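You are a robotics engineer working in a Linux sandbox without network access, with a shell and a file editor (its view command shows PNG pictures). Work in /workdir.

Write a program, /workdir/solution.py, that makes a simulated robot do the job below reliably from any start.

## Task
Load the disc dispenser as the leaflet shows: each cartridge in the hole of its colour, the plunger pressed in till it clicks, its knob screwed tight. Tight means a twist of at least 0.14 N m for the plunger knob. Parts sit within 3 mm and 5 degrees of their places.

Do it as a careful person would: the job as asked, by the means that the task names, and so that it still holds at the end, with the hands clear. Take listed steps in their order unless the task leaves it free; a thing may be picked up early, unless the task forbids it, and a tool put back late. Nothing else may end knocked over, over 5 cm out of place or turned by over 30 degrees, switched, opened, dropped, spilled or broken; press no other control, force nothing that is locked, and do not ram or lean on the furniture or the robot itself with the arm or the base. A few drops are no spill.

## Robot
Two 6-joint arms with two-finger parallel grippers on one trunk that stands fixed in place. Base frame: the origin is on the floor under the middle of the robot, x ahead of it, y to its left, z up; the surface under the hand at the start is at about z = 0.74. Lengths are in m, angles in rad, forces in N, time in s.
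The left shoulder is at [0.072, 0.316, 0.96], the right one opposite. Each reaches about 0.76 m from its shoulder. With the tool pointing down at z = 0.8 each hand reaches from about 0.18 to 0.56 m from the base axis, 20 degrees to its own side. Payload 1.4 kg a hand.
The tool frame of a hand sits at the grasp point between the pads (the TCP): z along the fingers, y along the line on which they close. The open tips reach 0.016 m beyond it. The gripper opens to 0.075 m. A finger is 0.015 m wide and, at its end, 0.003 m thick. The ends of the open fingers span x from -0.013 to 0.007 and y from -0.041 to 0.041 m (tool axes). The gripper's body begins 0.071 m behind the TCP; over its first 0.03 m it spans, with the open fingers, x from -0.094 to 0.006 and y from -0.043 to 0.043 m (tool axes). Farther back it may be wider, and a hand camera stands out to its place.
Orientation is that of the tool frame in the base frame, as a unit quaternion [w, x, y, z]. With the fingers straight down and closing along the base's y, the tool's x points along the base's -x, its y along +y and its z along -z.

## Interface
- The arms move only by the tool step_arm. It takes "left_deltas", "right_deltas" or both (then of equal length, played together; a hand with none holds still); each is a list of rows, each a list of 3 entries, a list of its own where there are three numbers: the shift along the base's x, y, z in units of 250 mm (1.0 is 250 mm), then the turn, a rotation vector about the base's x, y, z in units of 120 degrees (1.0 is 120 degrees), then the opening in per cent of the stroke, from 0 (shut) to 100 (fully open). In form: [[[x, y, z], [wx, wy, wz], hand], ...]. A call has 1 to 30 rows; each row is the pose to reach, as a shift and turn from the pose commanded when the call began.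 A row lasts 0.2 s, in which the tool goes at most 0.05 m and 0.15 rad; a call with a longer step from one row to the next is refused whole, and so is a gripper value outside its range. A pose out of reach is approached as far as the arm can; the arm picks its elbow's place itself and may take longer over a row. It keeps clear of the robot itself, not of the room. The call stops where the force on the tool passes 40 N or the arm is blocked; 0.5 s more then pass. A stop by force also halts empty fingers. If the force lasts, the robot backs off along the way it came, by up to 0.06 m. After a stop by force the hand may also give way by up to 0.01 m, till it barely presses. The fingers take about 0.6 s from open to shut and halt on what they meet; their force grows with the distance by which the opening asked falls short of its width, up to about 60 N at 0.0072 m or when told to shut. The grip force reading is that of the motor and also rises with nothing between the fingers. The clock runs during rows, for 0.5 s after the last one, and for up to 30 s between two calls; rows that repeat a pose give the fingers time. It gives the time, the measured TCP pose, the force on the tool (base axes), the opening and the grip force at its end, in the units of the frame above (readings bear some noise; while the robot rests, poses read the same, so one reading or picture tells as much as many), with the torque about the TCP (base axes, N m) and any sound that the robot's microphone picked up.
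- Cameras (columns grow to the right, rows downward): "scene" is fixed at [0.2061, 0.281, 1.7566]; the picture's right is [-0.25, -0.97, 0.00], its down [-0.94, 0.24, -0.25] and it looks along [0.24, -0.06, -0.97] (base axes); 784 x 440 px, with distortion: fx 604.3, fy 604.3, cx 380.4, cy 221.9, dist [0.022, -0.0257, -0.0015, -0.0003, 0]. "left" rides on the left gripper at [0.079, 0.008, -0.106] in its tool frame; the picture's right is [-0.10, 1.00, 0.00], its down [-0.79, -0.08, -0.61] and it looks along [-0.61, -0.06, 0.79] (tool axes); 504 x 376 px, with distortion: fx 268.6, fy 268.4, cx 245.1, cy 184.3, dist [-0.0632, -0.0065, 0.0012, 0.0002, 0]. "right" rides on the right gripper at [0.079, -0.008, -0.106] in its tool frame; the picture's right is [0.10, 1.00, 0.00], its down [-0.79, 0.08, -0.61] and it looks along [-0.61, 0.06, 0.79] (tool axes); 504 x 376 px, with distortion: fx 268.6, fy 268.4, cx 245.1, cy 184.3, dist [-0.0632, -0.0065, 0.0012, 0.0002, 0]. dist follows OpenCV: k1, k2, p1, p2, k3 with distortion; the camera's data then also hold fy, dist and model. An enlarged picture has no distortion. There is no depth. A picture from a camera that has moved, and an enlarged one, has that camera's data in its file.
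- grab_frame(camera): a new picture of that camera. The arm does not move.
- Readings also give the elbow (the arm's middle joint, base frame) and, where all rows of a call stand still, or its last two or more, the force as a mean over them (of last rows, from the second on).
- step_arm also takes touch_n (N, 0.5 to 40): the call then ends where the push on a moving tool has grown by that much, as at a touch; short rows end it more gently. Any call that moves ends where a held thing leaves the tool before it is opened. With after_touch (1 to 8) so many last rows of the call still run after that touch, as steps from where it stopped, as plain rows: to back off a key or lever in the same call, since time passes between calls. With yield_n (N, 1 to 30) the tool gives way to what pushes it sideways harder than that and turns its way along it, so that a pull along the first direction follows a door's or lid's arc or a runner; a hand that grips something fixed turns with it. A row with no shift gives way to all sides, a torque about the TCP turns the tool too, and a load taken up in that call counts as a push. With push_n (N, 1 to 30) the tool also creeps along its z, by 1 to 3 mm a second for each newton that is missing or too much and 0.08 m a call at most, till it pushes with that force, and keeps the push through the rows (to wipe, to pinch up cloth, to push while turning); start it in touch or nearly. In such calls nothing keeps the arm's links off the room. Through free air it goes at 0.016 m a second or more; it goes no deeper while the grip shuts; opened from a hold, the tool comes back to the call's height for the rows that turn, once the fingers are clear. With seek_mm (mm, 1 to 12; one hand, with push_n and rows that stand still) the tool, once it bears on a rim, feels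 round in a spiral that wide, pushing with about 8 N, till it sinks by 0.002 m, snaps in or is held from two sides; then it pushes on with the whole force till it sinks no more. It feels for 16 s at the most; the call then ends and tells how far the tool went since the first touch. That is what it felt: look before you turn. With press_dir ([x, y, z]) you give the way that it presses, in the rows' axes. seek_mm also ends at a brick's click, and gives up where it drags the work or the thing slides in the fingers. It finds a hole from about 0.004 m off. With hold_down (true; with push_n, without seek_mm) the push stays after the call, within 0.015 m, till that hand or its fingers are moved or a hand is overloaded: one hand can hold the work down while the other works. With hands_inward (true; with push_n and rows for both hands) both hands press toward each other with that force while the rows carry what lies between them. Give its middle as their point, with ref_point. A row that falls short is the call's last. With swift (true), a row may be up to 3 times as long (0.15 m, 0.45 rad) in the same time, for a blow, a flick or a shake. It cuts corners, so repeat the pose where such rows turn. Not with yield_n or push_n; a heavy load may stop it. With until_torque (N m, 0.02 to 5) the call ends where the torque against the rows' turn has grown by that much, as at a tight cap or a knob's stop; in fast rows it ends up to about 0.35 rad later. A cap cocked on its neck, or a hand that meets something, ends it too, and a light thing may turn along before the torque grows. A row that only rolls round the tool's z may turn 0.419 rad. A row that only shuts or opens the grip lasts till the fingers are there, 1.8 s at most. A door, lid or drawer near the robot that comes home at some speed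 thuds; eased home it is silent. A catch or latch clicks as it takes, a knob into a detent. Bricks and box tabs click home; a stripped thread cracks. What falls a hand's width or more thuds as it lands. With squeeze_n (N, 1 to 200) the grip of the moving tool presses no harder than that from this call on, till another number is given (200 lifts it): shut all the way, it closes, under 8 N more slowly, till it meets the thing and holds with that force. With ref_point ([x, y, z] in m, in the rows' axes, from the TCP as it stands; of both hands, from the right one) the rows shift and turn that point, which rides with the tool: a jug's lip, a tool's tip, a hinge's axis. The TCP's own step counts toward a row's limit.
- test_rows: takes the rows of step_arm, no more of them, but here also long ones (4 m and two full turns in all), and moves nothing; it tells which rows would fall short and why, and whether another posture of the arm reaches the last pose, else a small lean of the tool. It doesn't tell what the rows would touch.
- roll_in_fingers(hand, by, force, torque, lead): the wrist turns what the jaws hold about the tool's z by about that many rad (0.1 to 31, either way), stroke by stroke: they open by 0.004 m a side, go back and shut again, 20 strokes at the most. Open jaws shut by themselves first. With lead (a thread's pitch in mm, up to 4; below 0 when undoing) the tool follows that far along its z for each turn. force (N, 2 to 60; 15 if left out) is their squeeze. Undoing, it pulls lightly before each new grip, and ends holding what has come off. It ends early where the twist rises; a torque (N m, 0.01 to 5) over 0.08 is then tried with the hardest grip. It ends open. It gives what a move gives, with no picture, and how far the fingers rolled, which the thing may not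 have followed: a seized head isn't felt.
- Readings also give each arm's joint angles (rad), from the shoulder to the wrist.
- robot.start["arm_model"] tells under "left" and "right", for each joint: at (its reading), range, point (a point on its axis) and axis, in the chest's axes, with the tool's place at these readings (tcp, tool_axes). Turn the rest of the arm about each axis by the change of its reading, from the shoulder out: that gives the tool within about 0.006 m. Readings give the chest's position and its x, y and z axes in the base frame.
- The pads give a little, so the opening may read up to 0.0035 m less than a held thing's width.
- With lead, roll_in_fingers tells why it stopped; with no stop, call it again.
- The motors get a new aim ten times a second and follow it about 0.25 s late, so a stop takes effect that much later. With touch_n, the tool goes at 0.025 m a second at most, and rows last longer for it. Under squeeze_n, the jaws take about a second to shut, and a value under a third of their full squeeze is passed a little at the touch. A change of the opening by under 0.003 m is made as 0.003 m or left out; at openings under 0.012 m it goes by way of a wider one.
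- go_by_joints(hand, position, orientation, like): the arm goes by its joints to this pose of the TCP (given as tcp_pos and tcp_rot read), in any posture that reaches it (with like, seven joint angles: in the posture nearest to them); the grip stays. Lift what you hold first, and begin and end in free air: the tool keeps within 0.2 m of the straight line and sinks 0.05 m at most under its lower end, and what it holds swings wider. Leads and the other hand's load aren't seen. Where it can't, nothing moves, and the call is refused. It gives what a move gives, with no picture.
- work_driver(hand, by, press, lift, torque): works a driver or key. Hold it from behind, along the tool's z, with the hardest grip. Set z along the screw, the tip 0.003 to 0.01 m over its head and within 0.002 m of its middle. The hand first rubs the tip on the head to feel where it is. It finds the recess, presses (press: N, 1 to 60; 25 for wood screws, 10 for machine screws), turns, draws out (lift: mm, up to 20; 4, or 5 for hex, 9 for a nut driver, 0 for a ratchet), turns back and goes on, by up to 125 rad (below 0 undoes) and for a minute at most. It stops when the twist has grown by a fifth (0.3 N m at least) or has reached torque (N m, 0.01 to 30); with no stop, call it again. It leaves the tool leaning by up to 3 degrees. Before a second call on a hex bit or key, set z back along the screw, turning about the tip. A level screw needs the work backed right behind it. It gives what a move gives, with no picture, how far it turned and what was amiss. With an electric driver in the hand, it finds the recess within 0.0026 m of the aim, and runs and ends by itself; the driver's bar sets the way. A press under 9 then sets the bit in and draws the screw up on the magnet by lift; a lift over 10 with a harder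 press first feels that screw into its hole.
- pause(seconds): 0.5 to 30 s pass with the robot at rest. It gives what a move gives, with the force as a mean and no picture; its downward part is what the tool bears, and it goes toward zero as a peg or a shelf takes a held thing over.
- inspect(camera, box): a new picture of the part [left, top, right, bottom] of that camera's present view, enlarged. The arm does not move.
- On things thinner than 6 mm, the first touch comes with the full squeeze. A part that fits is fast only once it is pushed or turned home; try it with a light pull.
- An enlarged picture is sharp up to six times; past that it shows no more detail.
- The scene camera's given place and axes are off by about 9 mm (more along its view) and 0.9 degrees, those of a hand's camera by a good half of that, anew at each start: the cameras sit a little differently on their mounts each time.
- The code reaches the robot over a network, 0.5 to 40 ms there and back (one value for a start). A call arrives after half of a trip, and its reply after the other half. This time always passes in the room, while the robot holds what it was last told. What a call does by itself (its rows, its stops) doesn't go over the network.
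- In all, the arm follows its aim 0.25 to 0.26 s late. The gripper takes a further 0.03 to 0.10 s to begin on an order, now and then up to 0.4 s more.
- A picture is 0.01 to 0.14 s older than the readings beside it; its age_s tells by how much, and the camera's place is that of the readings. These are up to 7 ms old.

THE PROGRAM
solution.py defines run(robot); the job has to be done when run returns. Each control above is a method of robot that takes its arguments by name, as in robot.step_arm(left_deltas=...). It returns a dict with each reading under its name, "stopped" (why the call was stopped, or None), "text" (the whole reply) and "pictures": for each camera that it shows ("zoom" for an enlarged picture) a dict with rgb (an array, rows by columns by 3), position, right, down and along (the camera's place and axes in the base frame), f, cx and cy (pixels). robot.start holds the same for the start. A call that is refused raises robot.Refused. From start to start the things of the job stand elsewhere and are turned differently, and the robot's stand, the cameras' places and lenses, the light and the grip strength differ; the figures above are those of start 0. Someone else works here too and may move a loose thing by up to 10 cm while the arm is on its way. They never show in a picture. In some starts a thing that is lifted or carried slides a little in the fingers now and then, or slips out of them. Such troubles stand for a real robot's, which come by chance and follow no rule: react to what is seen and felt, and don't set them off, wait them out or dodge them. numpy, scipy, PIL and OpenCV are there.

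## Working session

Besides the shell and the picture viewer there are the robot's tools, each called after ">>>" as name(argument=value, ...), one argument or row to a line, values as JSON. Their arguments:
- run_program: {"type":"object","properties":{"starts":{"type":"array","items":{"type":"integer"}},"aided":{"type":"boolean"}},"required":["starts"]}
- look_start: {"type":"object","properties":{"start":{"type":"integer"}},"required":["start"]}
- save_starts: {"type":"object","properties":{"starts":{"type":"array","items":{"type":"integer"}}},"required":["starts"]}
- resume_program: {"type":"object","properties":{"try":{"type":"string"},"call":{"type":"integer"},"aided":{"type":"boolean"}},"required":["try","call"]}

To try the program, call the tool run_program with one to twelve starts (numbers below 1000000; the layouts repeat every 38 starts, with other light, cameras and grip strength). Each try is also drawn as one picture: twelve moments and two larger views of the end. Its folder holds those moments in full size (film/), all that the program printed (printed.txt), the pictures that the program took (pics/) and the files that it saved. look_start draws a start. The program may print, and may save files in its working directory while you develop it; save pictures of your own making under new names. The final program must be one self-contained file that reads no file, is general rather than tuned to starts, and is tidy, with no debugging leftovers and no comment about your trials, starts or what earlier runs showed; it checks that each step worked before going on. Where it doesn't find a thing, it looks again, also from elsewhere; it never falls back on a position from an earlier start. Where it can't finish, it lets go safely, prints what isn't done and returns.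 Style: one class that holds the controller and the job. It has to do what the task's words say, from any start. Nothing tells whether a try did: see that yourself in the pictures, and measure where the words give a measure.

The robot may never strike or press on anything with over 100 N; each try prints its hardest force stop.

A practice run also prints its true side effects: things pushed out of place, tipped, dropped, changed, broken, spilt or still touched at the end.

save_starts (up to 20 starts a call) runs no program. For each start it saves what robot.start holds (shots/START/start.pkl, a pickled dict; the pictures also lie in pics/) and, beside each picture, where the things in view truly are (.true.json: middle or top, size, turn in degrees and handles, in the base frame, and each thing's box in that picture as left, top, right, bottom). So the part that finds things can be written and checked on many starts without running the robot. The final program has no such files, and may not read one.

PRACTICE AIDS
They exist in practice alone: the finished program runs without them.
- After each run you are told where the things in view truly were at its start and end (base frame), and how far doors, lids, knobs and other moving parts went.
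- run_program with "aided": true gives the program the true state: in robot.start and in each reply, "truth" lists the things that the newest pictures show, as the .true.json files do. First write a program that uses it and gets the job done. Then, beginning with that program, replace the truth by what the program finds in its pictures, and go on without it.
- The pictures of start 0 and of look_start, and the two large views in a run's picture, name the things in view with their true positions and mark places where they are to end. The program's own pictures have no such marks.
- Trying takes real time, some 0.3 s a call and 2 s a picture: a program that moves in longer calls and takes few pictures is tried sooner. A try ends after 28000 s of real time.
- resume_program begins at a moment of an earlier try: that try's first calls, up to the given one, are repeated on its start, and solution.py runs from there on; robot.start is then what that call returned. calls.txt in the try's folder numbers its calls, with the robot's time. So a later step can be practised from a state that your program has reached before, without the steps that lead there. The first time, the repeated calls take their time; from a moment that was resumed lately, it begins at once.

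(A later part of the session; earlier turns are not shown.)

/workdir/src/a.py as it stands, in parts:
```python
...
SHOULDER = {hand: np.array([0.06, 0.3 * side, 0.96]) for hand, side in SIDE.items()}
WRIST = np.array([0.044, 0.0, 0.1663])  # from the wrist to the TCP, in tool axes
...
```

View /workdir/v/a.png

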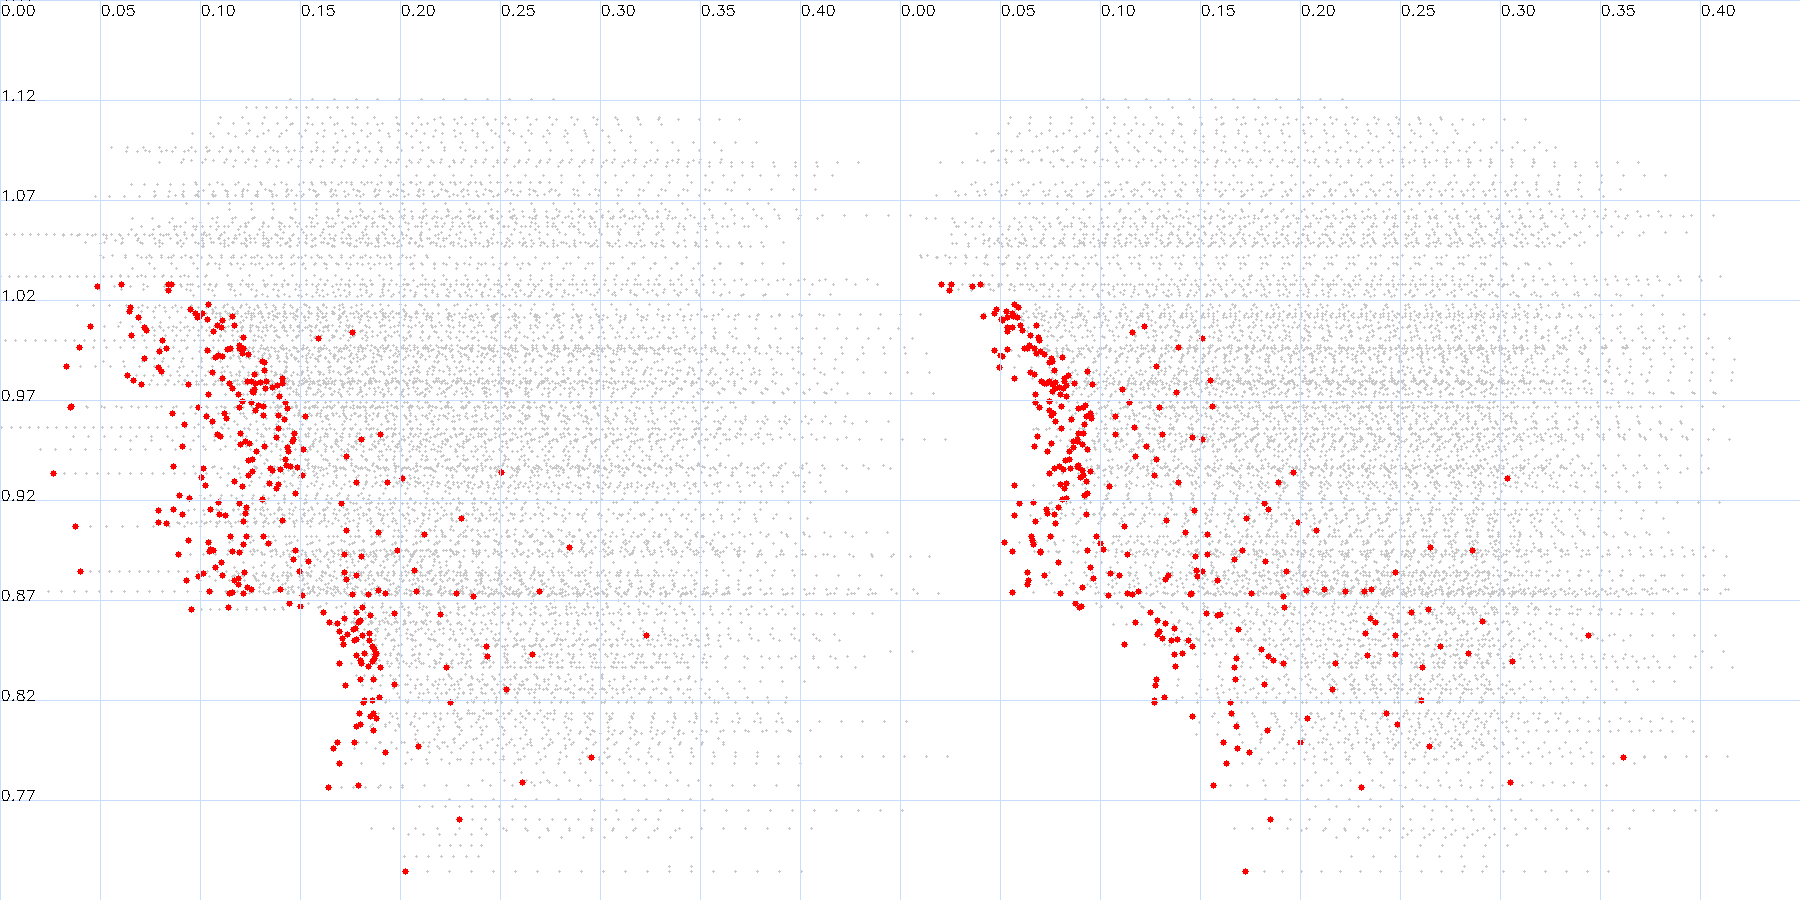

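```bash
cd /workdir && cat > dev/t21.py <<'E'
import sys; sys.path.insert(0,'dev')
from t20 import *
n=0
for hand,p,R,q in sorted(rows,key=lambda r:r[1][0]):
    c=p+R@[0.079,0,-0.106]; rad=np.hypot(*(c-SHOULDER[hand])[:2])
    if rad>0.1 and not (c[0]<0.192 and c[2]<0.875):
        w=p-R@WRIST
        print(hand[0],'tcp',p,'cam',c,'rad %.3f'%rad,'wrist',w,'wr %.3f'%np.hypot(*(w-SHOULDER[hand])[:2]),'pitch %.2f'%np.arccos(-R[2,2]),q)
E
python3 dev/t21.py
```

```text
l tcp [0.116 0.178 0.919] cam [-0.008  0.205  0.956] rad 0.117 wrist [0.053 0.192 1.078] wr 0.109 pitch 0.64 [-1.639 -0.706  2.552  1.19   0.637  1.395]
l tcp [0.135 0.202 0.913] cam [0.04  0.162 0.996] rad 0.139 wrist [0.136 0.203 1.085] wr 0.123 pitch 0.25 [-0.907 -0.62   2.493  1.201  0.243  1.298]
r tcp [ 0.137 -0.204  0.915] cam [ 0.045 -0.179  1.007] rad 0.122 wrist [ 0.153 -0.209  1.086] wr 0.130 pitch 0.16 [ 0.778 -0.592  2.478  1.173 -0.141 -1.044]
l tcp [0.138 0.205 0.92 ] cam [0.176 0.299 1.004] rad 0.116 wrist [0.137 0.202 1.092] wr 0.125 pitch 0.24 [-0.906 -0.634  2.475  1.18  -0.207 -1.035]
r tcp [ 0.142 -0.208  0.92 ] cam [ 0.033 -0.175  0.987] rad 0.128 wrist [ 0.119 -0.201  1.09 ] wr 0.115 pitch 0.40 [ 1.03  -0.673  2.495  1.219 -0.385 -1.309]
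r tcp [ 0.144 -0.21   0.928] cam [ 0.036 -0.146  0.967] rad 0.156 wrist [ 0.09  -0.178  1.088] wr 0.125 pitch 0.63 [ 1.327 -0.514  2.442  1.422 -0.601 -1.928]
r tcp [ 0.151 -0.202  0.892] cam [ 0.19  -0.313  0.953] rad 0.131 wrist [ 0.162 -0.233  1.061] wr 0.122 pitch 0.45 [ 0.581 -0.629  2.597  1.059  0.437  1.305]
r tcp [ 0.155 -0.222  0.94 ] cam [ 0.035 -0.173  0.966] rad 0.130 wrist [ 0.083 -0.192  1.093] wr 0.110 pitch 0.73 [ 1.364 -0.603  2.458  1.451 -0.718 -1.817]
l tcp [0.156 0.224 0.922] cam [0.067 0.145 0.98 ] rad 0.155 wrist [0.128 0.199 1.09 ] wr 0.122 pitch 0.48 [-0.98  -0.58   2.459  1.329  0.475  1.717]
r tcp [ 0.162 -0.213  0.91 ] cam [ 0.194 -0.34   0.929] rad 0.139 wrist [ 0.183 -0.297  1.059] wr 0.123 pitch 0.79 [ 0.028 -0.499  2.554  1.3    0.762  1.875]
r tcp [ 0.163 -0.198  0.867] cam [ 0.038 -0.19   0.907] rad 0.112 wrist [ 0.102 -0.194  1.027] wr 0.114 pitch 0.62 [ 1.192 -0.678  2.754  0.848 -0.589 -1.192]
r tcp [ 0.168 -0.081  0.865] cam [ 0.04  -0.108  0.884] rad 0.193 wrist [ 0.084 -0.099  1.014] wr 0.203 pitch 0.79 [ 1.454 -0.203  2.574  0.466 -0.736 -1.134]
l tcp [0.172 0.249 0.886] cam [0.153 0.356 0.962] rad 0.108 wrist [0.17  0.26  1.058] wr 0.117 pitch 0.32 [-0.352 -0.676  2.626  1.024 -0.277 -1.017]
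l tcp [0.174 0.253 0.945] cam [0.143 0.38  0.969] rad 0.115 wrist [0.154 0.332 1.096] wr 0.100 pitch 0.75 [ 0.327 -0.684  2.473  1.43  -0.745 -1.685]
r tcp [ 0.178 -0.334  0.888] cam [ 0.127 -0.421  0.974] rad 0.138 wrist [ 0.181 -0.33   1.06 ] wr 0.124 pitch 0.23 [-0.241 -0.599  2.586  1.089  0.219  1.273]
l tcp [0.179 0.329 0.946] cam [0.127 0.211 0.975] rad 0.111 wrist [0.149 0.26  1.101] wr 0.097 pitch 0.71 [-0.418 -0.721  2.465  1.398  0.711  1.571]
r tcp [ 0.181 -0.322  0.882] cam [ 0.181 -0.209  0.95 ] rad 0.151 wrist [ 0.181 -0.3    1.053] wr 0.121 pitch 0.39 [ 0.003 -0.584  2.609  1.116 -0.388 -1.571]
l tcp [0.182 0.17  0.833] cam [0.079 0.154 0.915] rad 0.147 wrist [0.18  0.17  1.005] wr 0.177 pitch 0.27 [-0.824 -0.252  2.638  0.604  0.223  0.967]
r tcp [ 0.183 -0.305  0.891] cam [ 0.109 -0.396  0.953] rad 0.108 wrist [ 0.163 -0.33   1.06 ] wr 0.107 pitch 0.45 [-0.287 -0.739  2.639  1.059  0.41   1.135]
l tcp [0.183 0.296 0.932] cam [0.159 0.186 1.001] rad 0.151 wrist [0.179 0.275 1.103] wr 0.121 pitch 0.38 [-0.204 -0.611  2.42   1.33   0.382  1.564]
l tcp [0.185 0.158 0.785] cam [0.093 0.145 0.88 ] rad 0.159 wrist [0.206 0.161 0.956] wr 0.202 pitch 0.13 [-0.761  0.054  2.634  0.372  0.104  0.9  ]
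r tcp [ 0.185 -0.041  0.858] cam [ 0.079 -0.102  0.909] rad 0.199 wrist [ 0.144 -0.064  1.023] wr 0.251 pitch 0.54 [ 1.227 -0.055  2.419  0.352 -0.336 -0.631]
r tcp [ 0.19  -0.107  0.875] cam [ 0.089 -0.19   0.893] rad 0.114 wrist [ 0.123 -0.163  1.023] wr 0.151 pitch 0.79 [ 1.143 -0.608  2.824  0.185 -0.318 -0.329]
r tcp [ 0.191 -0.081  0.823] cam [ 0.105 -0.121  0.915] rad 0.184 wrist [ 0.207 -0.074  0.994] wr 0.270 pitch 0.16 [ 0.996  0.153  2.314  0.542 -0.082 -0.551]
r tcp [ 0.191 -0.274  0.831] cam [ 0.121 -0.215  0.927] rad 0.105 wrist [ 0.209 -0.289  1.001] wr 0.150 pitch 0.12 [ 0.075 -0.352  2.717  0.689 -0.084 -0.768]
r tcp [ 0.191 -0.108  0.874] cam [ 0.132 -0.2    0.947] rad 0.123 wrist [ 0.184 -0.12   1.045] wr 0.219 pitch 0.34 [ 0.969 -0.215  2.448  0.566  0.01   0.029]
l tcp [0.193 0.287 0.902] cam [0.138 0.177 0.951] rad 0.146 wrist [0.171 0.242 1.067] wr 0.125 pitch 0.55 [-0.481 -0.572  2.546  1.179  0.553  1.592]
l tcp [0.194 0.3   0.908] cam [0.124 0.19  0.932] rad 0.127 wrist [0.151 0.232 1.06 ] wr 0.113 pitch 0.75 [-0.643 -0.604  2.588  1.229  0.744  1.675]
r tcp [ 0.195 -0.138  0.84 ] cam [ 0.126 -0.19   0.94 ] rad 0.128 wrist [ 0.22  -0.118  1.009] wr 0.243 pitch 0.07 [ 0.85   0.032  2.373  0.667 -0.013 -0.191]
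r tcp [ 0.196 -0.071  0.852] cam [ 0.099 -0.157  0.882] rad 0.149 wrist [ 0.14  -0.121  1.008] wr 0.196 pitch 0.71 [ 1.151 -0.282  2.718  0.045 -0.272 -0.333]
r tcp [ 0.197 -0.17   0.857] cam [ 0.173 -0.268  0.942] rad 0.118 wrist [ 0.198 -0.165  1.029] wr 0.193 pitch 0.23 [ 0.773 -0.256  2.536  0.663  0.123  0.549]
l tcp [ 0.198 -0.05   0.873] cam [0.172 0.08  0.884] rad 0.248 wrist [0.179 0.044 1.016] wr 0.282 pitch 0.85 [-1.134  0.042  2.446 -0.18  -0.18  -0.161]
r tcp [ 0.198 -0.035  0.871] cam [ 0.178 -0.152  0.929] rad 0.189 wrist [ 0.192 -0.072  1.039] wr 0.263 pitch 0.48 [ 1.046 -0.047  2.346  0.387  0.162  0.318]
r tcp [ 0.199 -0.188  0.835] cam [ 0.244 -0.312  0.842] rad 0.184 wrist [ 0.233 -0.282  0.975] wr 0.174 pitch 0.88 [ 0.104 -0.015  2.61   0.833  0.842  1.947]
l tcp [0.199 0.258 0.861] cam [0.134 0.367 0.898] rad 0.100 wrist [0.166 0.313 1.02 ] wr 0.107 pitch 0.64 [ 0.126 -0.741  2.807  0.788 -0.583 -1.077]
l tcp [0.199 0.189 0.859] cam [0.207 0.318 0.885] rad 0.148 wrist [0.204 0.267 1.012] wr 0.148 pitch 0.73 [-0.223 -0.417  2.707  0.708 -0.722 -1.355]
r tcp [ 0.2   -0.157  0.859] cam [ 0.251 -0.253  0.934] rad 0.197 wrist [ 0.205 -0.167  1.031] wr 0.197 pitch 0.33 [ 0.739 -0.208  2.488  0.778  0.318  1.308]
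l tcp [0.202 0.088 0.864] cam [0.253 0.204 0.825] rad 0.216 wrist [0.26  0.217 0.961] wr 0.216 pitch 1.23 [-0.392  0.122  2.524  0.571 -1.224 -1.65 ]
r tcp [0.203 0.024 0.833] cam [ 0.243 -0.101  0.847] rad 0.270 wrist [ 0.231 -0.064  0.978] wr 0.292 pitch 0.83 [ 0.942  0.203  2.393 -0.024  0.635  0.748]
r tcp [ 0.205 -0.291  0.834] cam [ 0.172 -0.405  0.893] rad 0.154 wrist [ 0.195 -0.326  1.002] wr 0.137 pitch 0.47 [-0.191 -0.405  2.742  0.762  0.468  1.474]
r tcp [0.205 0.071 0.785] cam [ 0.296 -0.026  0.791] rad 0.362 wrist [ 0.274 -0.003  0.925] wr 0.366 pitch 0.88 [0.946 0.614 1.986 0.314 0.862 1.275]
r tcp [ 0.206 -0.091  0.838] cam [ 0.27  -0.201  0.874] rad 0.232 wrist [ 0.239 -0.148  0.997] wr 0.235 pitch 0.65 [0.705 0.019 2.446 0.543 0.64  1.35 ]
r tcp [0.207 0.07  0.846] cam [ 0.201 -0.031  0.931] rad 0.304 wrist [0.207 0.075 1.018] wr 0.403 pitch 0.23 [1.196 0.534 1.674 0.716 0.07  0.308]
l tcp [0.208 0.092 0.849] cam [0.181 0.214 0.892] rad 0.148 wrist [0.196 0.148 1.011] wr 0.203 pitch 0.60 [-0.842 -0.241  2.649  0.196 -0.276 -0.429]
r tcp [ 0.209 -0.067  0.846] cam [ 0.15  -0.178  0.884] rad 0.151 wrist [ 0.179 -0.122  1.006] wr 0.214 pitch 0.64 [ 0.979 -0.188  2.656  0.041  0.061  0.083]
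l tcp [0.209 0.107 0.85 ] cam [0.173 0.231 0.88 ] rad 0.133 wrist [0.189 0.177 1.005] wr 0.178 pitch 0.70 [-0.761 -0.367  2.772  0.107 -0.328 -0.417]
r tcp [ 0.21  -0.344  0.84 ] cam [ 0.148 -0.447  0.895] rad 0.171 wrist [ 0.188 -0.379  1.007] wr 0.151 pitch 0.50 [-0.554 -0.328  2.677  0.8    0.501  1.587]
l tcp [0.21  0.122 0.823] cam [0.141 0.194 0.91 ] rad 0.133 wrist [0.215 0.117 0.995] wr 0.240 pitch 0.22 [-0.87   0.024  2.457  0.443  0.013  0.057]
l tcp [0.21  0.341 0.822] cam [0.189 0.24  0.904] rad 0.143 wrist [0.21  0.341 0.994] wr 0.156 pitch 0.26 [ 0.266 -0.307  2.727  0.601  0.231  1.086]
l tcp [0.211 0.205 0.823] cam [0.223 0.336 0.836] rad 0.167 wrist [0.22  0.297 0.968] wr 0.160 pitch 0.83 [-0.016 -0.114  2.723  0.62  -0.825 -1.69 ]
r tcp [ 0.212 -0.068  0.828] cam [ 0.171 -0.156  0.918] rad 0.182 wrist [ 0.218 -0.055  0.999] wr 0.291 pitch 0.18 [0.998 0.201 2.229 0.537 0.024 0.134]
l tcp [0.212 0.17  0.847] cam [0.225 0.299 0.819] rad 0.165 wrist [0.226 0.303 0.956] wr 0.166 pitch 1.14 [ 0.016  0.025  2.68   0.692 -1.129 -1.852]
l tcp [0.213 0.056 0.836] cam [0.147 0.157 0.89 ] rad 0.167 wrist [0.19  0.092 1.003] wr 0.246 pitch 0.51 [-1.013 -0.031  2.511  0.154  0.013  0.023]
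r tcp [ 0.214 -0.097  0.788] cam [ 0.23  -0.225  0.76 ] rad 0.185 wrist [ 0.23  -0.229  0.897] wr 0.184 pitch 1.14 [ 0.397  0.331  2.889 -0.616  1.064  0.972]
r tcp [ 0.215 -0.282  0.905] cam [ 0.105 -0.209  0.895] rad 0.102 wrist [ 0.118 -0.217  1.031] wr 0.101 pitch 1.00 [ 0.958 -0.685  2.733  1.054 -1.    -1.523]
l tcp [0.215 0.317 0.784] cam [0.178 0.237 0.882] rad 0.134 wrist [0.227 0.344 0.953] wr 0.173 pitch 0.09 [ 0.255 -0.035  2.74   0.381  0.068  0.885]
l tcp [0.216 0.058 0.799] cam [0.173 0.125 0.905] rad 0.208 wrist [0.238 0.021 0.966] wr 0.331 pitch 0.01 [-1.002  0.446  2.043  0.646 -0.    -0.013]
r tcp [ 0.216 -0.193  0.802] cam [ 0.212 -0.279  0.903] rad 0.154 wrist [ 0.217 -0.16   0.971] wr 0.210 pitch 0.07 [0.728 0.034 2.564 0.497 0.047 0.799]
r tcp [ 0.216 -0.193  0.803] cam [ 0.22  -0.311  0.863] rad 0.160 wrist [ 0.217 -0.227  0.971] wr 0.173 pitch 0.46 [ 0.434 -0.154  2.742  0.364  0.419  1.131]
r tcp [ 0.216 -0.175  0.816] cam [ 0.126 -0.098  0.875] rad 0.212 wrist [ 0.189 -0.152  0.985] wr 0.196 pitch 0.47 [ 0.855 -0.057  2.58   0.612 -0.467 -1.558]
l tcp [ 0.217 -0.054  0.781] cam [0.261 0.071 0.779] rad 0.305 wrist [0.254 0.05  0.914] wr 0.317 pitch 0.95 [-0.912  0.5    2.361 -0.365 -0.754 -0.737]
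l tcp [0.217 0.176 0.819] cam [0.231 0.271 0.911] rad 0.173 wrist [0.215 0.16  0.99 ] wr 0.209 pitch 0.16 [-0.735 -0.05   2.547  0.554 -0.135 -0.974]
l tcp [0.219 0.073 0.798] cam [0.154 0.144 0.889] rad 0.183 wrist [0.229 0.062 0.969] wr 0.292 pitch 0.17 [-0.953  0.286  2.27   0.417  0.021  0.123]
l tcp [0.219 0.009 0.795] cam [0.14  0.078 0.875] rad 0.236 wrist [0.216 0.011 0.967] wr 0.329 pitch 0.28 [-1.075  0.387  2.142  0.35   0.094  0.334]
r tcp [ 0.219 -0.249  0.789] cam [ 0.228 -0.351  0.873] rad 0.176 wrist [ 0.219 -0.246  0.961] wr 0.168 pitch 0.24 [ 0.328 -0.093  2.746  0.432  0.234  1.328]
l tcp [0.221 0.345 0.798] cam [0.193 0.24  0.873] rad 0.146 wrist [0.218 0.334 0.97 ] wr 0.162 pitch 0.32 [ 0.214 -0.191  2.776  0.404  0.287  1.074]
r tcp [ 0.222 -0.023  0.804] cam [ 0.208 -0.134  0.874] rad 0.223 wrist [ 0.22  -0.042  0.975] wr 0.304 pitch 0.37 [1.018 0.276 2.27  0.257 0.152 0.405]
l tcp [ 0.223 -0.026  0.789] cam [0.199 0.049 0.895] rad 0.286 wrist [ 0.237 -0.067  0.956] wr 0.408 pitch 0.01 [-1.122  0.707  1.65   0.779 -0.001 -0.133]
r tcp [ 0.224 -0.119  0.795] cam [ 0.237 -0.226  0.872] rad 0.192 wrist [ 0.225 -0.128  0.967] wr 0.238 pitch 0.31 [0.807 0.115 2.508 0.319 0.238 0.861]
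r tcp [ 0.225 -0.077  0.811] cam [ 0.285 -0.159  0.896] rad 0.265 wrist [ 0.222 -0.073  0.983] wr 0.279 pitch 0.23 [0.953 0.226 2.277 0.567 0.214 1.244]
l tcp [0.225 0.051 0.785] cam [0.266 0.162 0.843] rad 0.248 wrist [0.238 0.086 0.953] wr 0.278 pitch 0.48 [-0.876  0.281  2.379  0.228 -0.411 -0.994]
l tcp [0.226 0.136 0.776] cam [0.197 0.232 0.863] rad 0.153 wrist [0.228 0.129 0.948] wr 0.239 pitch 0.22 [-0.795  0.189  2.527  0.234 -0.101 -0.48 ]
r tcp [ 0.226 -0.17   0.853] cam [ 0.102 -0.203  0.883] rad 0.105 wrist [ 0.155 -0.189  1.008] wr 0.146 pitch 0.70 [ 0.86  -0.563  2.843  0.255 -0.372 -0.482]
r tcp [0.228 0.049 0.812] cam [ 0.209 -0.081  0.797] rad 0.265 wrist [ 0.211 -0.072  0.933] wr 0.273 pitch 1.04 [ 0.987  0.367  2.622 -0.846  0.376  0.232]
l tcp [0.229 0.067 0.768] cam [0.197 0.18  0.828] rad 0.182 wrist [0.22  0.099 0.936] wr 0.257 pitch 0.46 [-0.899  0.262  2.542 -0.087 -0.172 -0.362]
r tcp [ 0.232 -0.255  0.892] cam [ 0.111 -0.203  0.882] rad 0.110 wrist [ 0.126 -0.209  1.019] wr 0.112 pitch 1.00 [ 0.943 -0.718  2.811  0.725 -0.963 -1.182]
r tcp [ 0.254 -0.004  0.768] cam [ 0.323 -0.078  0.852] rad 0.344 wrist [ 0.252 -0.002  0.94 ] wr 0.355 pitch 0.24 [0.999 0.57  1.972 0.539 0.235 1.316]
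l tcp [0.282 0.3   0.774] cam [0.203 0.202 0.734] rad 0.173 wrist [0.192 0.19  0.87 ] wr 0.172 pitch 1.23 [-0.696  0.48   2.769 -0.066  1.234  1.614]
l tcp [0.292 0.274 0.784] cam [0.193 0.186 0.794] rad 0.175 wrist [0.219 0.21  0.926] wr 0.183 pitch 0.85 [-0.515  0.104  2.827 -0.146  0.794  1.09 ]
```

```bash
cd /workdir; ls; wc -l src/*; cat build.sh; cat final.py; cat src/a.py
```

```text
build.sh
dev
final.py
final_solution.py
pics
runs
shots
solution.py
src
src_v1
src_v2
src_v3
src_v4
src_v5
start0
v
  149 src/a.py
  271 src/b.py
  884 src/c.py
   38 src/dev.py
   19 src/test_map.py
    7 src/test_setdown.py
 1368 total
cat src/a.py src/b.py src/c.py src/dev.py > solution.py; python3 -c "import ast;ast.parse(open('solution.py').read())"
import re, ast
s=''.join(open(f'src/{n}.py').read() for n in 'abc')
s=s.replace('self.note(name, pic, hidden, fit_outline(pic, name, p, R, spread, hidden))','fit_outline(pic, name, p, R, spread, hidden)')
s=''.join(l for l in s.splitlines(True) if not re.match(r'\s*self\.(say\(|wide\(|moments)',l))
s+='def run(robot):\n    Loader(robot).load()\n'
ast.parse(s); open('final_solution.py','w').write(s)
print(len(s.splitlines()),'lines; too long:',[i+1 for i,l in enumerate(s.splitlines()) if len(l)>120])
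"""Load the disc dispenser: six cartridges by colour, the plunger till it clicks, and its knob screwed tight.

The arms are soft and lie off their readings, so each hand is first calibrated by looking at the dispenser's body.
From then on the hand's camera steers each grip and insertion: outlines of the parts are fitted to enlarged pictures,
and a held part and its hole are measured from the same viewpoint.

A pose is a pair (p, R) in the base frame: the TCP or the middle of a thing's top, and its axes as columns.
"""
from collections import namedtuple
from contextlib import suppress
from itertools import chain, product

import cv2
import numpy as np
from scipy.ndimage import gaussian_filter1d
from scipy.optimize import least_squares
from scipy.spatial.transform import Rotation

# The robot
UP = np.array([0.0, 0.0, 1.0])
DOWN = np.diag([-1.0, 1.0, -1.0])  # the tool's axes with the fingers straight down
SIDE = {"left": 1, "right": -1}
SHOULDER = {hand: np.array([0.06, 0.3 * side, 0.96]) for hand, side in SIDE.items()}
WRIST = np.array([0.044, 0.0, 0.1663])  # from the wrist to the TCP, in tool axes
PAD = np.array([-0.002, 0.0, 0.004])  # from the TCP to where a part is pinched
TIP = np.array([0.005, 0.0, 0.0158])  # from the TCP to between the fingertips
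STROKE = 0.075
STIFFNESS = np.array([80.0, 80.0, 80.0, 10.0, 10.0, 10.0])  # N m per rad
JOINT_LOW = np.array([-2.0, -1.2, 0.8, -1.47, -1.42, -1.98])
JOINT_HIGH = np.array([2.0, 1.95, 2.9, 1.47, 1.42, 1.98])

# The bench
TABLE, TOP = 0.740, 0.825  # heights of the table and of the body's top
CLEAR = 0.94  # the height at which the empty hand travels
LOOKOUTS = [(0.48, 0.22), (0.5, 0.0), (0.5, -0.22), (0.62, -0.1), (0.34, -0.1),
            (0.34, 0.15), (0.62, 0.2), (0.6, -0.36), (0.4, -0.42), (0.45, 0.34)]

# The dispenser
HUES = {"red": 0, "orange": 21, "yellow": 47, "green": 135, "knob": 189, "blue": 219, "purple": 276}
LABEL = {name: i for i, name in enumerate(HUES)}
RINGS = ["red", "yellow", "green", "blue", "orange", "purple"]  # anticlockwise round the body
ORDER = ["green", "yellow", "red", "purple", "orange", "blue", "plunger", "knob"]  # as on the leaflet
# A part is held "hold" below its top, which stands at "standing" as supplied and belongs "seat" above the body's top.
# Its lower end meets the hole or the stud when it is "mouth" above that place.
Shape = namedtuple("Shape", "length radius hold opening squeeze standing seat mouth")
SHAPES = {colour: Shape(0.084, 0.007, 0.008, 0.028, 35, 0.829, 0.029, 0.055) for colour in RINGS}
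SHAPES["plunger"] = Shape(0.116, 0.011, 0.022, 0.036, 55, 0.861, 0.066, 0.050)
SHAPES["knob"] = Shape(0.031, 0.0202, 0.012, 0.060, 35, 0.771, 0.086, 0.011)
LEAD = 0.00125  # of the knob's thread
FRICTION = 0.14  # N m that the wrist's own friction may add to the twist read
TIGHT = 0.33  # N m read, which leaves well over the 0.14 asked for


# Geometry

def turn(vector):
    return Rotation.from_rotvec(vector).as_matrix()


def rotvec(matrix):
    return Rotation.from_matrix(matrix).as_rotvec()


def about(axis, angle):
    """The rotation about x, y or z (0, 1, 2)."""
    c, s = np.cos(angle), np.sin(angle)
    i, j = (axis + 1) % 3, (axis + 2) % 3
    matrix = np.eye(3)
    matrix[i, i], matrix[i, j], matrix[j, i], matrix[j, j] = c, -s, s, c
    return matrix


def level(R):
    return about(2, np.arctan2(R[1, 0], R[0, 0]))


def bearing(origin, point):
    return np.arctan2(point[1] - origin[1], point[0] - origin[0])


def swivelled(p, R, centre, angle):
    return centre + about(2, angle) @ (p - centre), about(2, angle) @ R


def attitude(yaw, pitch):
    """The tool's axes with the fingers raised from straight down by pitch, toward the direction yaw."""
    return about(2, yaw) @ about(1, -pitch) @ DOWN


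def forward(shoulder, q):
    """The tool's pose at these joint angles."""
    plane, hang = about(2, q[0]), about(1, q[1] + q[2] + q[3] - np.pi)
    wrist = (np.array([0.02, 0, 0]) + about(1, q[1]) @ [0, 0, 0.264]
             + about(1, q[1] + q[2] - np.pi / 2) @ [0.245, 0, 0.06] + hang @ [0, 0, -0.074])
    R = plane @ hang @ about(0, q[4]) @ about(2, q[5]) @ DOWN
    return shoulder + plane @ wrist + R @ WRIST, R


def inverse(shoulder, p, R):
    """Joint angles for a tool pose. The elbow stays bent, as the arm is unsteady when stretched out."""
    wrist = p - R @ WRIST - shoulder
    yaw = np.arctan2(wrist[1], wrist[0])
    M = about(2, -yaw) @ R @ DOWN
    hang, lean, roll = np.arctan2(M[0, 2], M[2, 2]), -np.arcsin(M[1, 2]), np.arctan2(M[1, 0], M[1, 1])
    r, z = np.hypot(*wrist[:2]) - 0.02 + 0.074 * np.sin(hang), wrist[2] + 0.074 * np.cos(hang)
    upper, fore = 0.264, np.hypot(0.245, 0.06)
    bend = np.arccos(np.clip((r * r + z * z - upper ** 2 - fore ** 2) / (2 * upper * fore), -1, 0.88))
    lift = np.arctan2(r, z) - np.arctan2(fore * np.sin(bend), upper + fore * np.cos(bend))
    elbow = bend + np.arctan2(0.06, 0.245)
    return np.array([yaw, lift, elbow, hang + np.pi - lift - elbow, lean, roll])


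# Pictures

def project(pic, points):
    local = (np.asarray(points) - pic["p"]) @ pic["R"]
    return local[..., :2] / np.maximum(local[..., 2:], 1e-3) * pic["f"] + pic["centre"]


def ray(pic, uv):
    flat = (np.asarray(uv, float) - pic["centre"]) / pic["f"]
    return np.concatenate([flat, np.ones_like(flat[..., :1])], -1) @ pic["R"].T


def sample(image, uv, outside=np.nan, how=cv2.INTER_LINEAR):
    return cv2.remap(image, np.ascontiguousarray(uv, np.float32), None, how, borderValue=(outside,) * 3)


def classify(image):
    """The LABEL of each pixel's colour; -1 where it has none of them."""
    hsv = cv2.cvtColor(np.ascontiguousarray(image, np.float32), cv2.COLOR_RGB2HSV)
    apart = np.abs((np.arange(361)[:, None] - np.array(list(HUES.values())) + 180) % 360 - 180)
    table = np.where(apart.min(1) < 25, apart.argmin(1), -1)
    label = table[hsv[..., 0].astype(int)]
    vividness = np.minimum(hsv[..., 1] / 0.27, hsv[..., 1] * hsv[..., 2] / 16)
    return np.where(vividness > np.where(label == LABEL["knob"], 0.6, 1), label, -1)


def develop(raw, p, R):
    """A picture freed of grain and colour cast, with its colour labels and its camera."""
    image = cv2.GaussianBlur(raw["rgb"].astype(np.float32), (0, 0), 0.7)
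    pixels = image[::4, ::4].reshape(-1, 3)
    grey = pixels[(pixels.min(1) > 0.8 * pixels.max(1)) & (pixels.min(1) > 40)]
    if len(grey):
        image /= np.median(grey / grey.mean(1, keepdims=True), 0)
    return {"image": image, "label": classify(image), "p": p, "R": R, "f": raw["f"],
            "centre": np.array([raw["cx"], raw["cy"]])}
```

```bash
cd /workdir; cat src/b.py
```

```text
# Outlines: lists of (rows of point, tangent and outward direction; the look of the face inside)

def rim(radius, z, angles, centre=(0, 0)):
    """Outline rows for a circle about an upright axis."""
    out = np.c_[np.cos(angles), np.sin(angles), np.zeros(len(angles))]
    return np.hstack([out * radius + [*centre, z], np.cross(UP, out), out])


def hole_place(colour):
    angle = RINGS.index(colour) * np.pi / 3
    return 0.033 * np.array([np.cos(angle), np.sin(angle), 0])


def profile_of(name):
    """Radius and height (mm, from the top) of a part's corners, with the look of the face that follows each."""
    if name == "plunger":
        return [(0, -0.2, "metal"), (2.8, -0.2, "metal"), (3.6, -1, "metal"), (3.6, -12.1, "grey"),
                (9.75, -12.1, "grey"), (10.75, -13.1, "grey"), (10.75, -65.8, "grey"), (6.8, -65.8, "dark"),
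                (6.8, -115, "dark"), (5.8, -115.9, "dark"), (0, -115.9, None)]
    if name == "knob":
        return [(0, 0, name), (8, -0.5, name), (15, -2.2, name), (20.2, -6.4, name), (20, -27.3, name),
                (11, -31, name), (0, -31, None)]
    return [(0, -0.1, name), (5.8, -0.1, name), (6.87, -1.2, name), (6.87, -15.9, None), (5, -15.9, name),
            (5, -51, None), (4.9, -51, "clear"), (4.9, -83, "clear"), (3.9, -83.9, "clear"), (0, -83.9, None)]


def silhouette(profile, eye):
    """The outline of a turned part as seen from the eye, both in the part's own frame."""
    corners = np.array([corner[:2] for corner in profile]) / 1000
    runs = np.diff(corners, axis=0)
    normals = runs[:, ::-1] * [-1, 1] / np.linalg.norm(runs, axis=1, keepdims=True)
    toward, away = np.arctan2(eye[1], eye[0]), np.hypot(eye[0], eye[1])
    limits = (normals * (corners[:-1] - [0, eye[2]])).sum(1)
    pieces = []
    for i, (_, _, kind) in enumerate(profile[:-1]):
        if kind is None:
            continue
        if abs(limits[i]) < abs(normals[i, 0]) * away:  # the two lines along which the sight grazes this face
            count = int(np.linalg.norm(runs[i]) / 0.0015)
            spots = corners[i] + (np.arange(count)[:, None] + 0.5) / max(count, 1) * runs[i]
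            for side in (-1, 1):
                angle = toward + side * np.arccos(limits[i] / (normals[i, 0] * away))
                axes = np.array([[np.cos(angle), np.sin(angle), 0], UP])
                directions = np.tile(np.r_[runs[i] @ axes, normals[i] @ axes], (count, 1))
                pieces.append((np.hstack([spots @ axes, directions]), kind))
        if i + 1 < len(runs) and runs[i] @ normals[i + 1] > 0:  # the arc of a corner that shows only one of its faces
            angles = np.arange(0, 2 * np.pi, 0.001 / corners[i + 1, 0])
            facing = normals[i:i + 2, :1] * away * np.cos(angles) > limits[i:i + 2, None]
            arc = rim(*corners[i + 1], toward + angles[facing[0] != facing[1]])
            mean = normals[i] + normals[i + 1]
            arc[:, 6:] = arc[:, 6:] * mean[0] + UP * mean[1]
            pieces.append((arc, kind))
    shown = []
    for piece, kind in pieces:
        sight = piece[:, None, :3] + (eye - piece[:, None, :3]) * np.linspace(0.004, 0.2, 30)[:, None]
        radius = np.interp(-sight[..., 2], -corners[:, 1], corners[:, 0], 0, 0)
        shown.append((piece[(np.hypot(sight[..., 0], sight[..., 1]) > radius - 0.0002).all(1)], kind))
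    return shown


def outline_of(name, eye):
    if name == "body":
        angles = np.linspace(0, 2 * np.pi, 40, endpoint=False)
        return [(rim(0.0123, 0, angles, hole_place(colour)[:2]), colour) for colour in RINGS]
    return silhouette(profile_of(name), eye)


def outline_lines(pic, name, p, R, hidden):
    """Where a thing's outline shows in a picture, its outward normals, how it follows the pose, and its looks."""
    pieces = outline_of(name, R.T @ (pic["p"] - p))
    model = np.vstack([piece for piece, _ in pieces])
    kinds = np.repeat([kind for _, kind in pieces], [len(piece) for piece, _ in pieces])
    points = p + model[:, :3] @ R.T
    uv = project(pic, points)
    along = project(pic, points + 1e-4 * model[:, 3:6] @ R.T) - uv
    normal = along[:, ::-1] * [1, -1] / (np.linalg.norm(along, axis=1, keepdims=True) + 1e-12)
    normal *= np.sign(((project(pic, points + 1e-4 * model[:, 6:] @ R.T) - uv) * normal).sum(1))[:, None]
    moves = [*np.eye(3), *[np.cross(e, points - p) for e in np.eye(3)]]
    J = np.array([((project(pic, points + 1e-5 * m) - uv) * normal).sum(1) / 1e-5 for m in moves]).T
    shown = ((uv > 3) & (uv < np.subtract(pic["label"].shape[::-1], 4))).all(1) & ~hidden(points)
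    return uv[shown], normal[shown], J[shown], kinds[shown]


def edge_peaks(pic, uv, normal, kinds, reach):
    """How well each pixel along the normals passes for the outline's edge (0 to 1), and that edge's exact offset."""
    steps = np.arange(-reach - 3, reach + 4)
    lines = uv[:, None] + steps[:, None] * normal[:, None]
    tangent = normal[:, None, ::-1] * [1, -1]
    profile = sum(sample(pic["image"], lines + t * tangent) for t in (-1.5, 0, 1.5)) / 3
    slope = np.nan_to_num(np.linalg.norm(profile[:, 3:-1] - profile[:, 1:-3], axis=-1))
    before, peak, after = slope[:, :-2], slope[:, 1:-1], slope[:, 2:]
    inner, outer = np.nan_to_num(profile[:, :-6]), np.nan_to_num(profile[:, 6:])
    colour = np.array([LABEL.get(kind, -1) for kind in kinds])[:, None]
    inside, outside = classify(inner), classify(outer)
    fits = (inside == colour) & ((outside != colour) | (colour < 0))
    fits &= ~np.isin(kinds, ["grey", "dark"])[:, None] | (inner.sum(-1) < outer.sum(-1))
    alien = (inside >= 0) & (inside != colour) & (kinds != "clear")[:, None] | (outside == colour) & (colour >= 0)
    faint = np.where(np.isin(kinds, ["clear", "knob"]), 3.0, 8.0)[:, None]
    strength = peak ** 2 / (peak ** 2 + faint ** 2) * (peak >= before) * (peak > after)
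    offset = steps[3:-3] + 0.5 * (after - before) / np.maximum(2 * peak - before - after, 1e-6)
    return strength * np.select([fits, alien], [1, 0.1], 0.4), offset


def fit_outline(pic, name, p, R, spread, hidden):
    """The pose near (p, R) at which a thing's outline lies on a picture's edges, and the share of it that does.

    The columns of spread are the shifts and turns by which the pose may well be off. A shrinking cloud of
    trial poses finds the edges; least squares then settle the outline on them.
    """
    def pose(x):
        return p + spread[:3] @ x, turn(spread[3:] @ x) @ R

    noise = np.random.default_rng(0).standard_normal((3000, 6))
    noise[0] = 0
    x, cloud = np.zeros(6), 1.2 * np.eye(6)
    for _ in range(5):
        uv, normal, J, kinds = outline_lines(pic, name, *pose(x), hidden)
        if len(uv) < 12:
            return p, R, 0.0
        steps = noise @ cloud
        shifts = steps @ (J @ spread).T
        reach, blur = min(int(3.5 * shifts.std(0).max()) + 3, 150), max(0.12 * shifts.std(), 0.8)
        strength = 2.5 * blur * gaussian_filter1d(edge_peaks(pic, uv, normal, kinds, reach)[0], blur, mode="constant")
        cells = np.clip(np.rint(shifts).astype(int) + reach, 0, 2 * reach)
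        score = np.minimum(strength, 1)[np.arange(len(uv)), cells].mean(1) - 0.004 * ((x + steps) ** 2).sum(1)
        best = steps[np.argsort(-score)[:40]]
        x = x + best[0]
        cloud = 0.7 * np.linalg.cholesky((best - best[0]).T @ (best - best[0]) / len(best) + 1e-6 * np.eye(6)).T
    for _ in range(3):
        uv, normal, J, kinds = outline_lines(pic, name, *pose(x), hidden)
        if len(uv) < 12:
            return p, R, 0.0
        strength, offset = edge_peaks(pic, uv, normal, kinds, 4)
        nearest = np.arange(len(uv)), (strength * np.exp(-offset.clip(-9, 9) ** 2 / 6)).argmax(1)
        strength, offset = strength[nearest], offset[nearest].clip(-9, 9)
        miss = offset
        for _ in range(4):
            weight = np.sqrt(strength / (1 + (miss / 0.6) ** 2))
            rows = np.vstack([J @ spread * weight[:, None], np.eye(6)])
            step = np.linalg.lstsq(rows, np.r_[offset * weight, -x], rcond=None)[0]
            miss = offset - J @ spread @ step
        x = x + step
    return *pose(x), float(np.sum(strength * (np.abs(miss) < 1)) / max(len(uv), 40))


def leeway(shifts, turns, axes=np.eye(3)):
    """A spread for fit_outline: shifts (mm) along and turns (degrees) about the given axes."""
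    return np.kron(np.eye(2), axes) * np.r_[np.divide(shifts, 1000), np.radians(turns)]


# Rough searches in a picture

def plan_grid(near, radius, cell):
    """A level grid of points round a place."""
    ticks = np.arange(-int(radius / cell), int(radius / cell) + 1) * cell
    return np.stack(np.broadcast_arrays(near[0] + ticks, near[1] + ticks[:, None], near[2]), -1)


def summits(score, floor, count, apart):
    """The cells of the highest separate peaks of a map."""
    score, cells = np.nan_to_num(score, nan=floor), []
    while len(cells) < count and score.max() > floor:
        row, column = np.unravel_index(score.argmax(), score.shape)
        cells.append((row, column))
        score[max(row - apart, 0):row + apart, max(column - apart, 0):column + apart] = floor
    return cells


def spot_upright(pic, name, near, radius, count):
    """Poses of an upright part at which a picture shows a patch of its colour and build."""
    shape, cell = SHAPES[name], 0.001 if radius < 0.05 else 0.002
    grid = plan_grid(near, radius, cell)
    side = np.cross(UP, grid - pic["p"])
    side *= shape.radius / np.linalg.norm(side, axis=-1, keepdims=True)
    if name == "plunger":
        likeness = -np.log(pic["image"].mean(2) + 10) - (pic["label"] >= 0)
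        depths = [0.016, 0.03, 0.045, 0.06, 0.073, 0.078]
    else:
        likeness = (pic["label"] == LABEL[name]).astype(float)
        depths = np.linspace(0.002, min(shape.length - 0.008, 0.045), 5)
    likeness = cv2.GaussianBlur(likeness.astype(np.float32), (0, 0), 1)
    left, *inside, right = [np.mean([sample(likeness, project(pic, grid - UP * z + side * s)) for z in depths], 0)
                            for s in (-1.4, -0.45, 0.45, 1.4)]
    beyond = sample(likeness, project(pic, grid + 1.4 * np.cross(side, UP) + 0.003 * UP))
    score = np.mean(inside, 0) - 0.75 * np.maximum(left, right) - 0.25 * beyond
    return [(grid[i], np.eye(3)) for i in summits(score, 0.1, count, int(0.015 / cell))]


def spot_body(pic, near, radius, count):
    """Poses of the body at which a picture shows its six coloured rings."""
    cell = 0.002
    grid = plan_grid(near, radius + 0.05, cell)
    label = sample(pic["label"].astype(np.float32), project(pic, grid), -1, cv2.INTER_NEAREST)
    spread = np.hypot(*np.meshgrid(*[np.arange(-9, 10) * cell] * 2))
    ring, surround = (spread < 0.013) & (spread > 0.007), (spread < 0.018) & (spread > 0.014)
    kernel = (ring / ring.sum() - 0.7 * surround / surround.sum()).astype(np.float32)
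    cover = [cv2.filter2D((label == LABEL[colour]).astype(np.float32), -1, kernel) for colour in RINGS]
    cover = np.clip(cover, 0, 0.7) / 0.7 / len(RINGS)
    best, heading = np.zeros(label.shape), np.zeros(label.shape)
    for yaw in np.radians(np.arange(0, 360, 5)):
        shifts = [np.round(about(2, yaw) @ hole_place(colour) / cell).astype(int) for colour in RINGS]
        score = sum(np.roll(c, (-s[1], -s[0]), (0, 1)) for c, s in zip(cover, shifts))
        heading[score > best] = yaw
        best = np.maximum(best, score)
    return [(grid[i], about(2, heading[i])) for i in summits(best, 0.15, count, 6)]


def spot_tips(grey, expected):
    """Where the two dark fingers end, near the pixels at which they are expected; None if that isn't plain."""
    tips = []
    for u, v in expected.astype(int):
        left, top = max(u - 70, 0), max(v - 70, 0)
        window = grey[top:v + 80, left:u + 70]
        dark = window < (np.percentile(window[-30:], 10) + np.median(window[:30])) / 2
        _, patches = cv2.connectedComponents(dark.astype(np.uint8))
        rows, columns = np.nonzero(patches == 1 + np.bincount(patches[-1], minlength=2)[1:].argmax())
        if not len(rows) or rows.min() == 0:
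            return None
        tips.append([left + columns[rows < rows.min() + 4].mean(), top + rows.min() - 0.5])
    return np.array(tips)


# Room for the hand

def hand_points(opening):
    """Points on the fingers, the gripper's body and its camera (tool frame), each with the room it should have."""
    fingers = [[x, side * (opening / 2 + out * (0.003 + 0.2 * back)), 0.016 - back, 0.005]
               for back in np.linspace(0, 0.08, 11) for x in np.linspace(-0.007 - back, 0.006, 2 + int(back / 0.012))
               for side in (-1, 1) for out in (0, 1)]
    housing = [[x, y, -0.071, 0.015] for x in np.linspace(-0.094, 0.006, 6) for y in np.linspace(-0.043, 0.043, 5)]
    camera = [[x, y, z, 0.025] for x in (0.04, 0.07, 0.1) for y in (-0.02, 0, 0.02) for z in (-0.13, -0.1)]
    return np.array(fingers + housing + camera)


def posts_of(name, p, R):
    """A thing as a few upright posts: x, y, radius, bottom, top."""
    if name == "body":
        return [[*p[:2], 0.054, TABLE, p[2]]]
    shape, slant = SHAPES[name], np.hypot(*R[:2, 2])
    if name == "plunger" and slant < 0.1:
        return [[*p[:2], radius, p[2] - low, p[2] - high]
                for radius, low, high in [(0.004, 0.011, 0), (0.011, 0.066, 0.011), (0.007, 0.116, 0.066)]]
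    ends, bulge = p - np.linspace(0, shape.length, 2 + int(8 * slant))[:, None] * R[:, 2], shape.radius * slant
    return [[*(a + b)[:2] / 2, shape.radius, min(a[2], b[2]) - bulge, max(a[2], b[2]) + bulge]
            for a, b in zip(ends, ends[1:])]


def clearance(points, posts):
    """How far points are from the table and from the posts; negative inside them."""
    aside = np.linalg.norm(points[..., None, :2] - posts[:, :2], axis=-1) - posts[:, 2]
    beyond = np.maximum(points[..., None, 2] - posts[:, 4], posts[:, 3] - points[..., None, 2])
    apart = np.hypot(np.maximum(aside, 0), np.maximum(beyond, 0)) + np.minimum(np.maximum(aside, beyond), 0)
    return np.minimum(apart.min(-1, initial=1), points[..., 2] - TABLE)


def grasp_point(name, p, R, tool_R):
    """Where the TCP is when it holds a part at that pose."""
    return p - R[:, 2] * SHAPES[name].hold - tool_R @ PAD


def carry_lift(name, p):
    """How far a part with its top at p has to rise to pass over everything."""
    return max((0.905 if name == "knob" else 0.878) + SHAPES[name].length - p[2], 0.02)


def backed_off(p, R, point):
    """The TCP's place near p, at the same height, from which the hand's camera has a point well in view."""
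    inward = np.r_[R[:2, 0], 0]
    return p + inward * max((point - p) @ R[:, 0] - 0.03, 0) / (inward @ inward)
```

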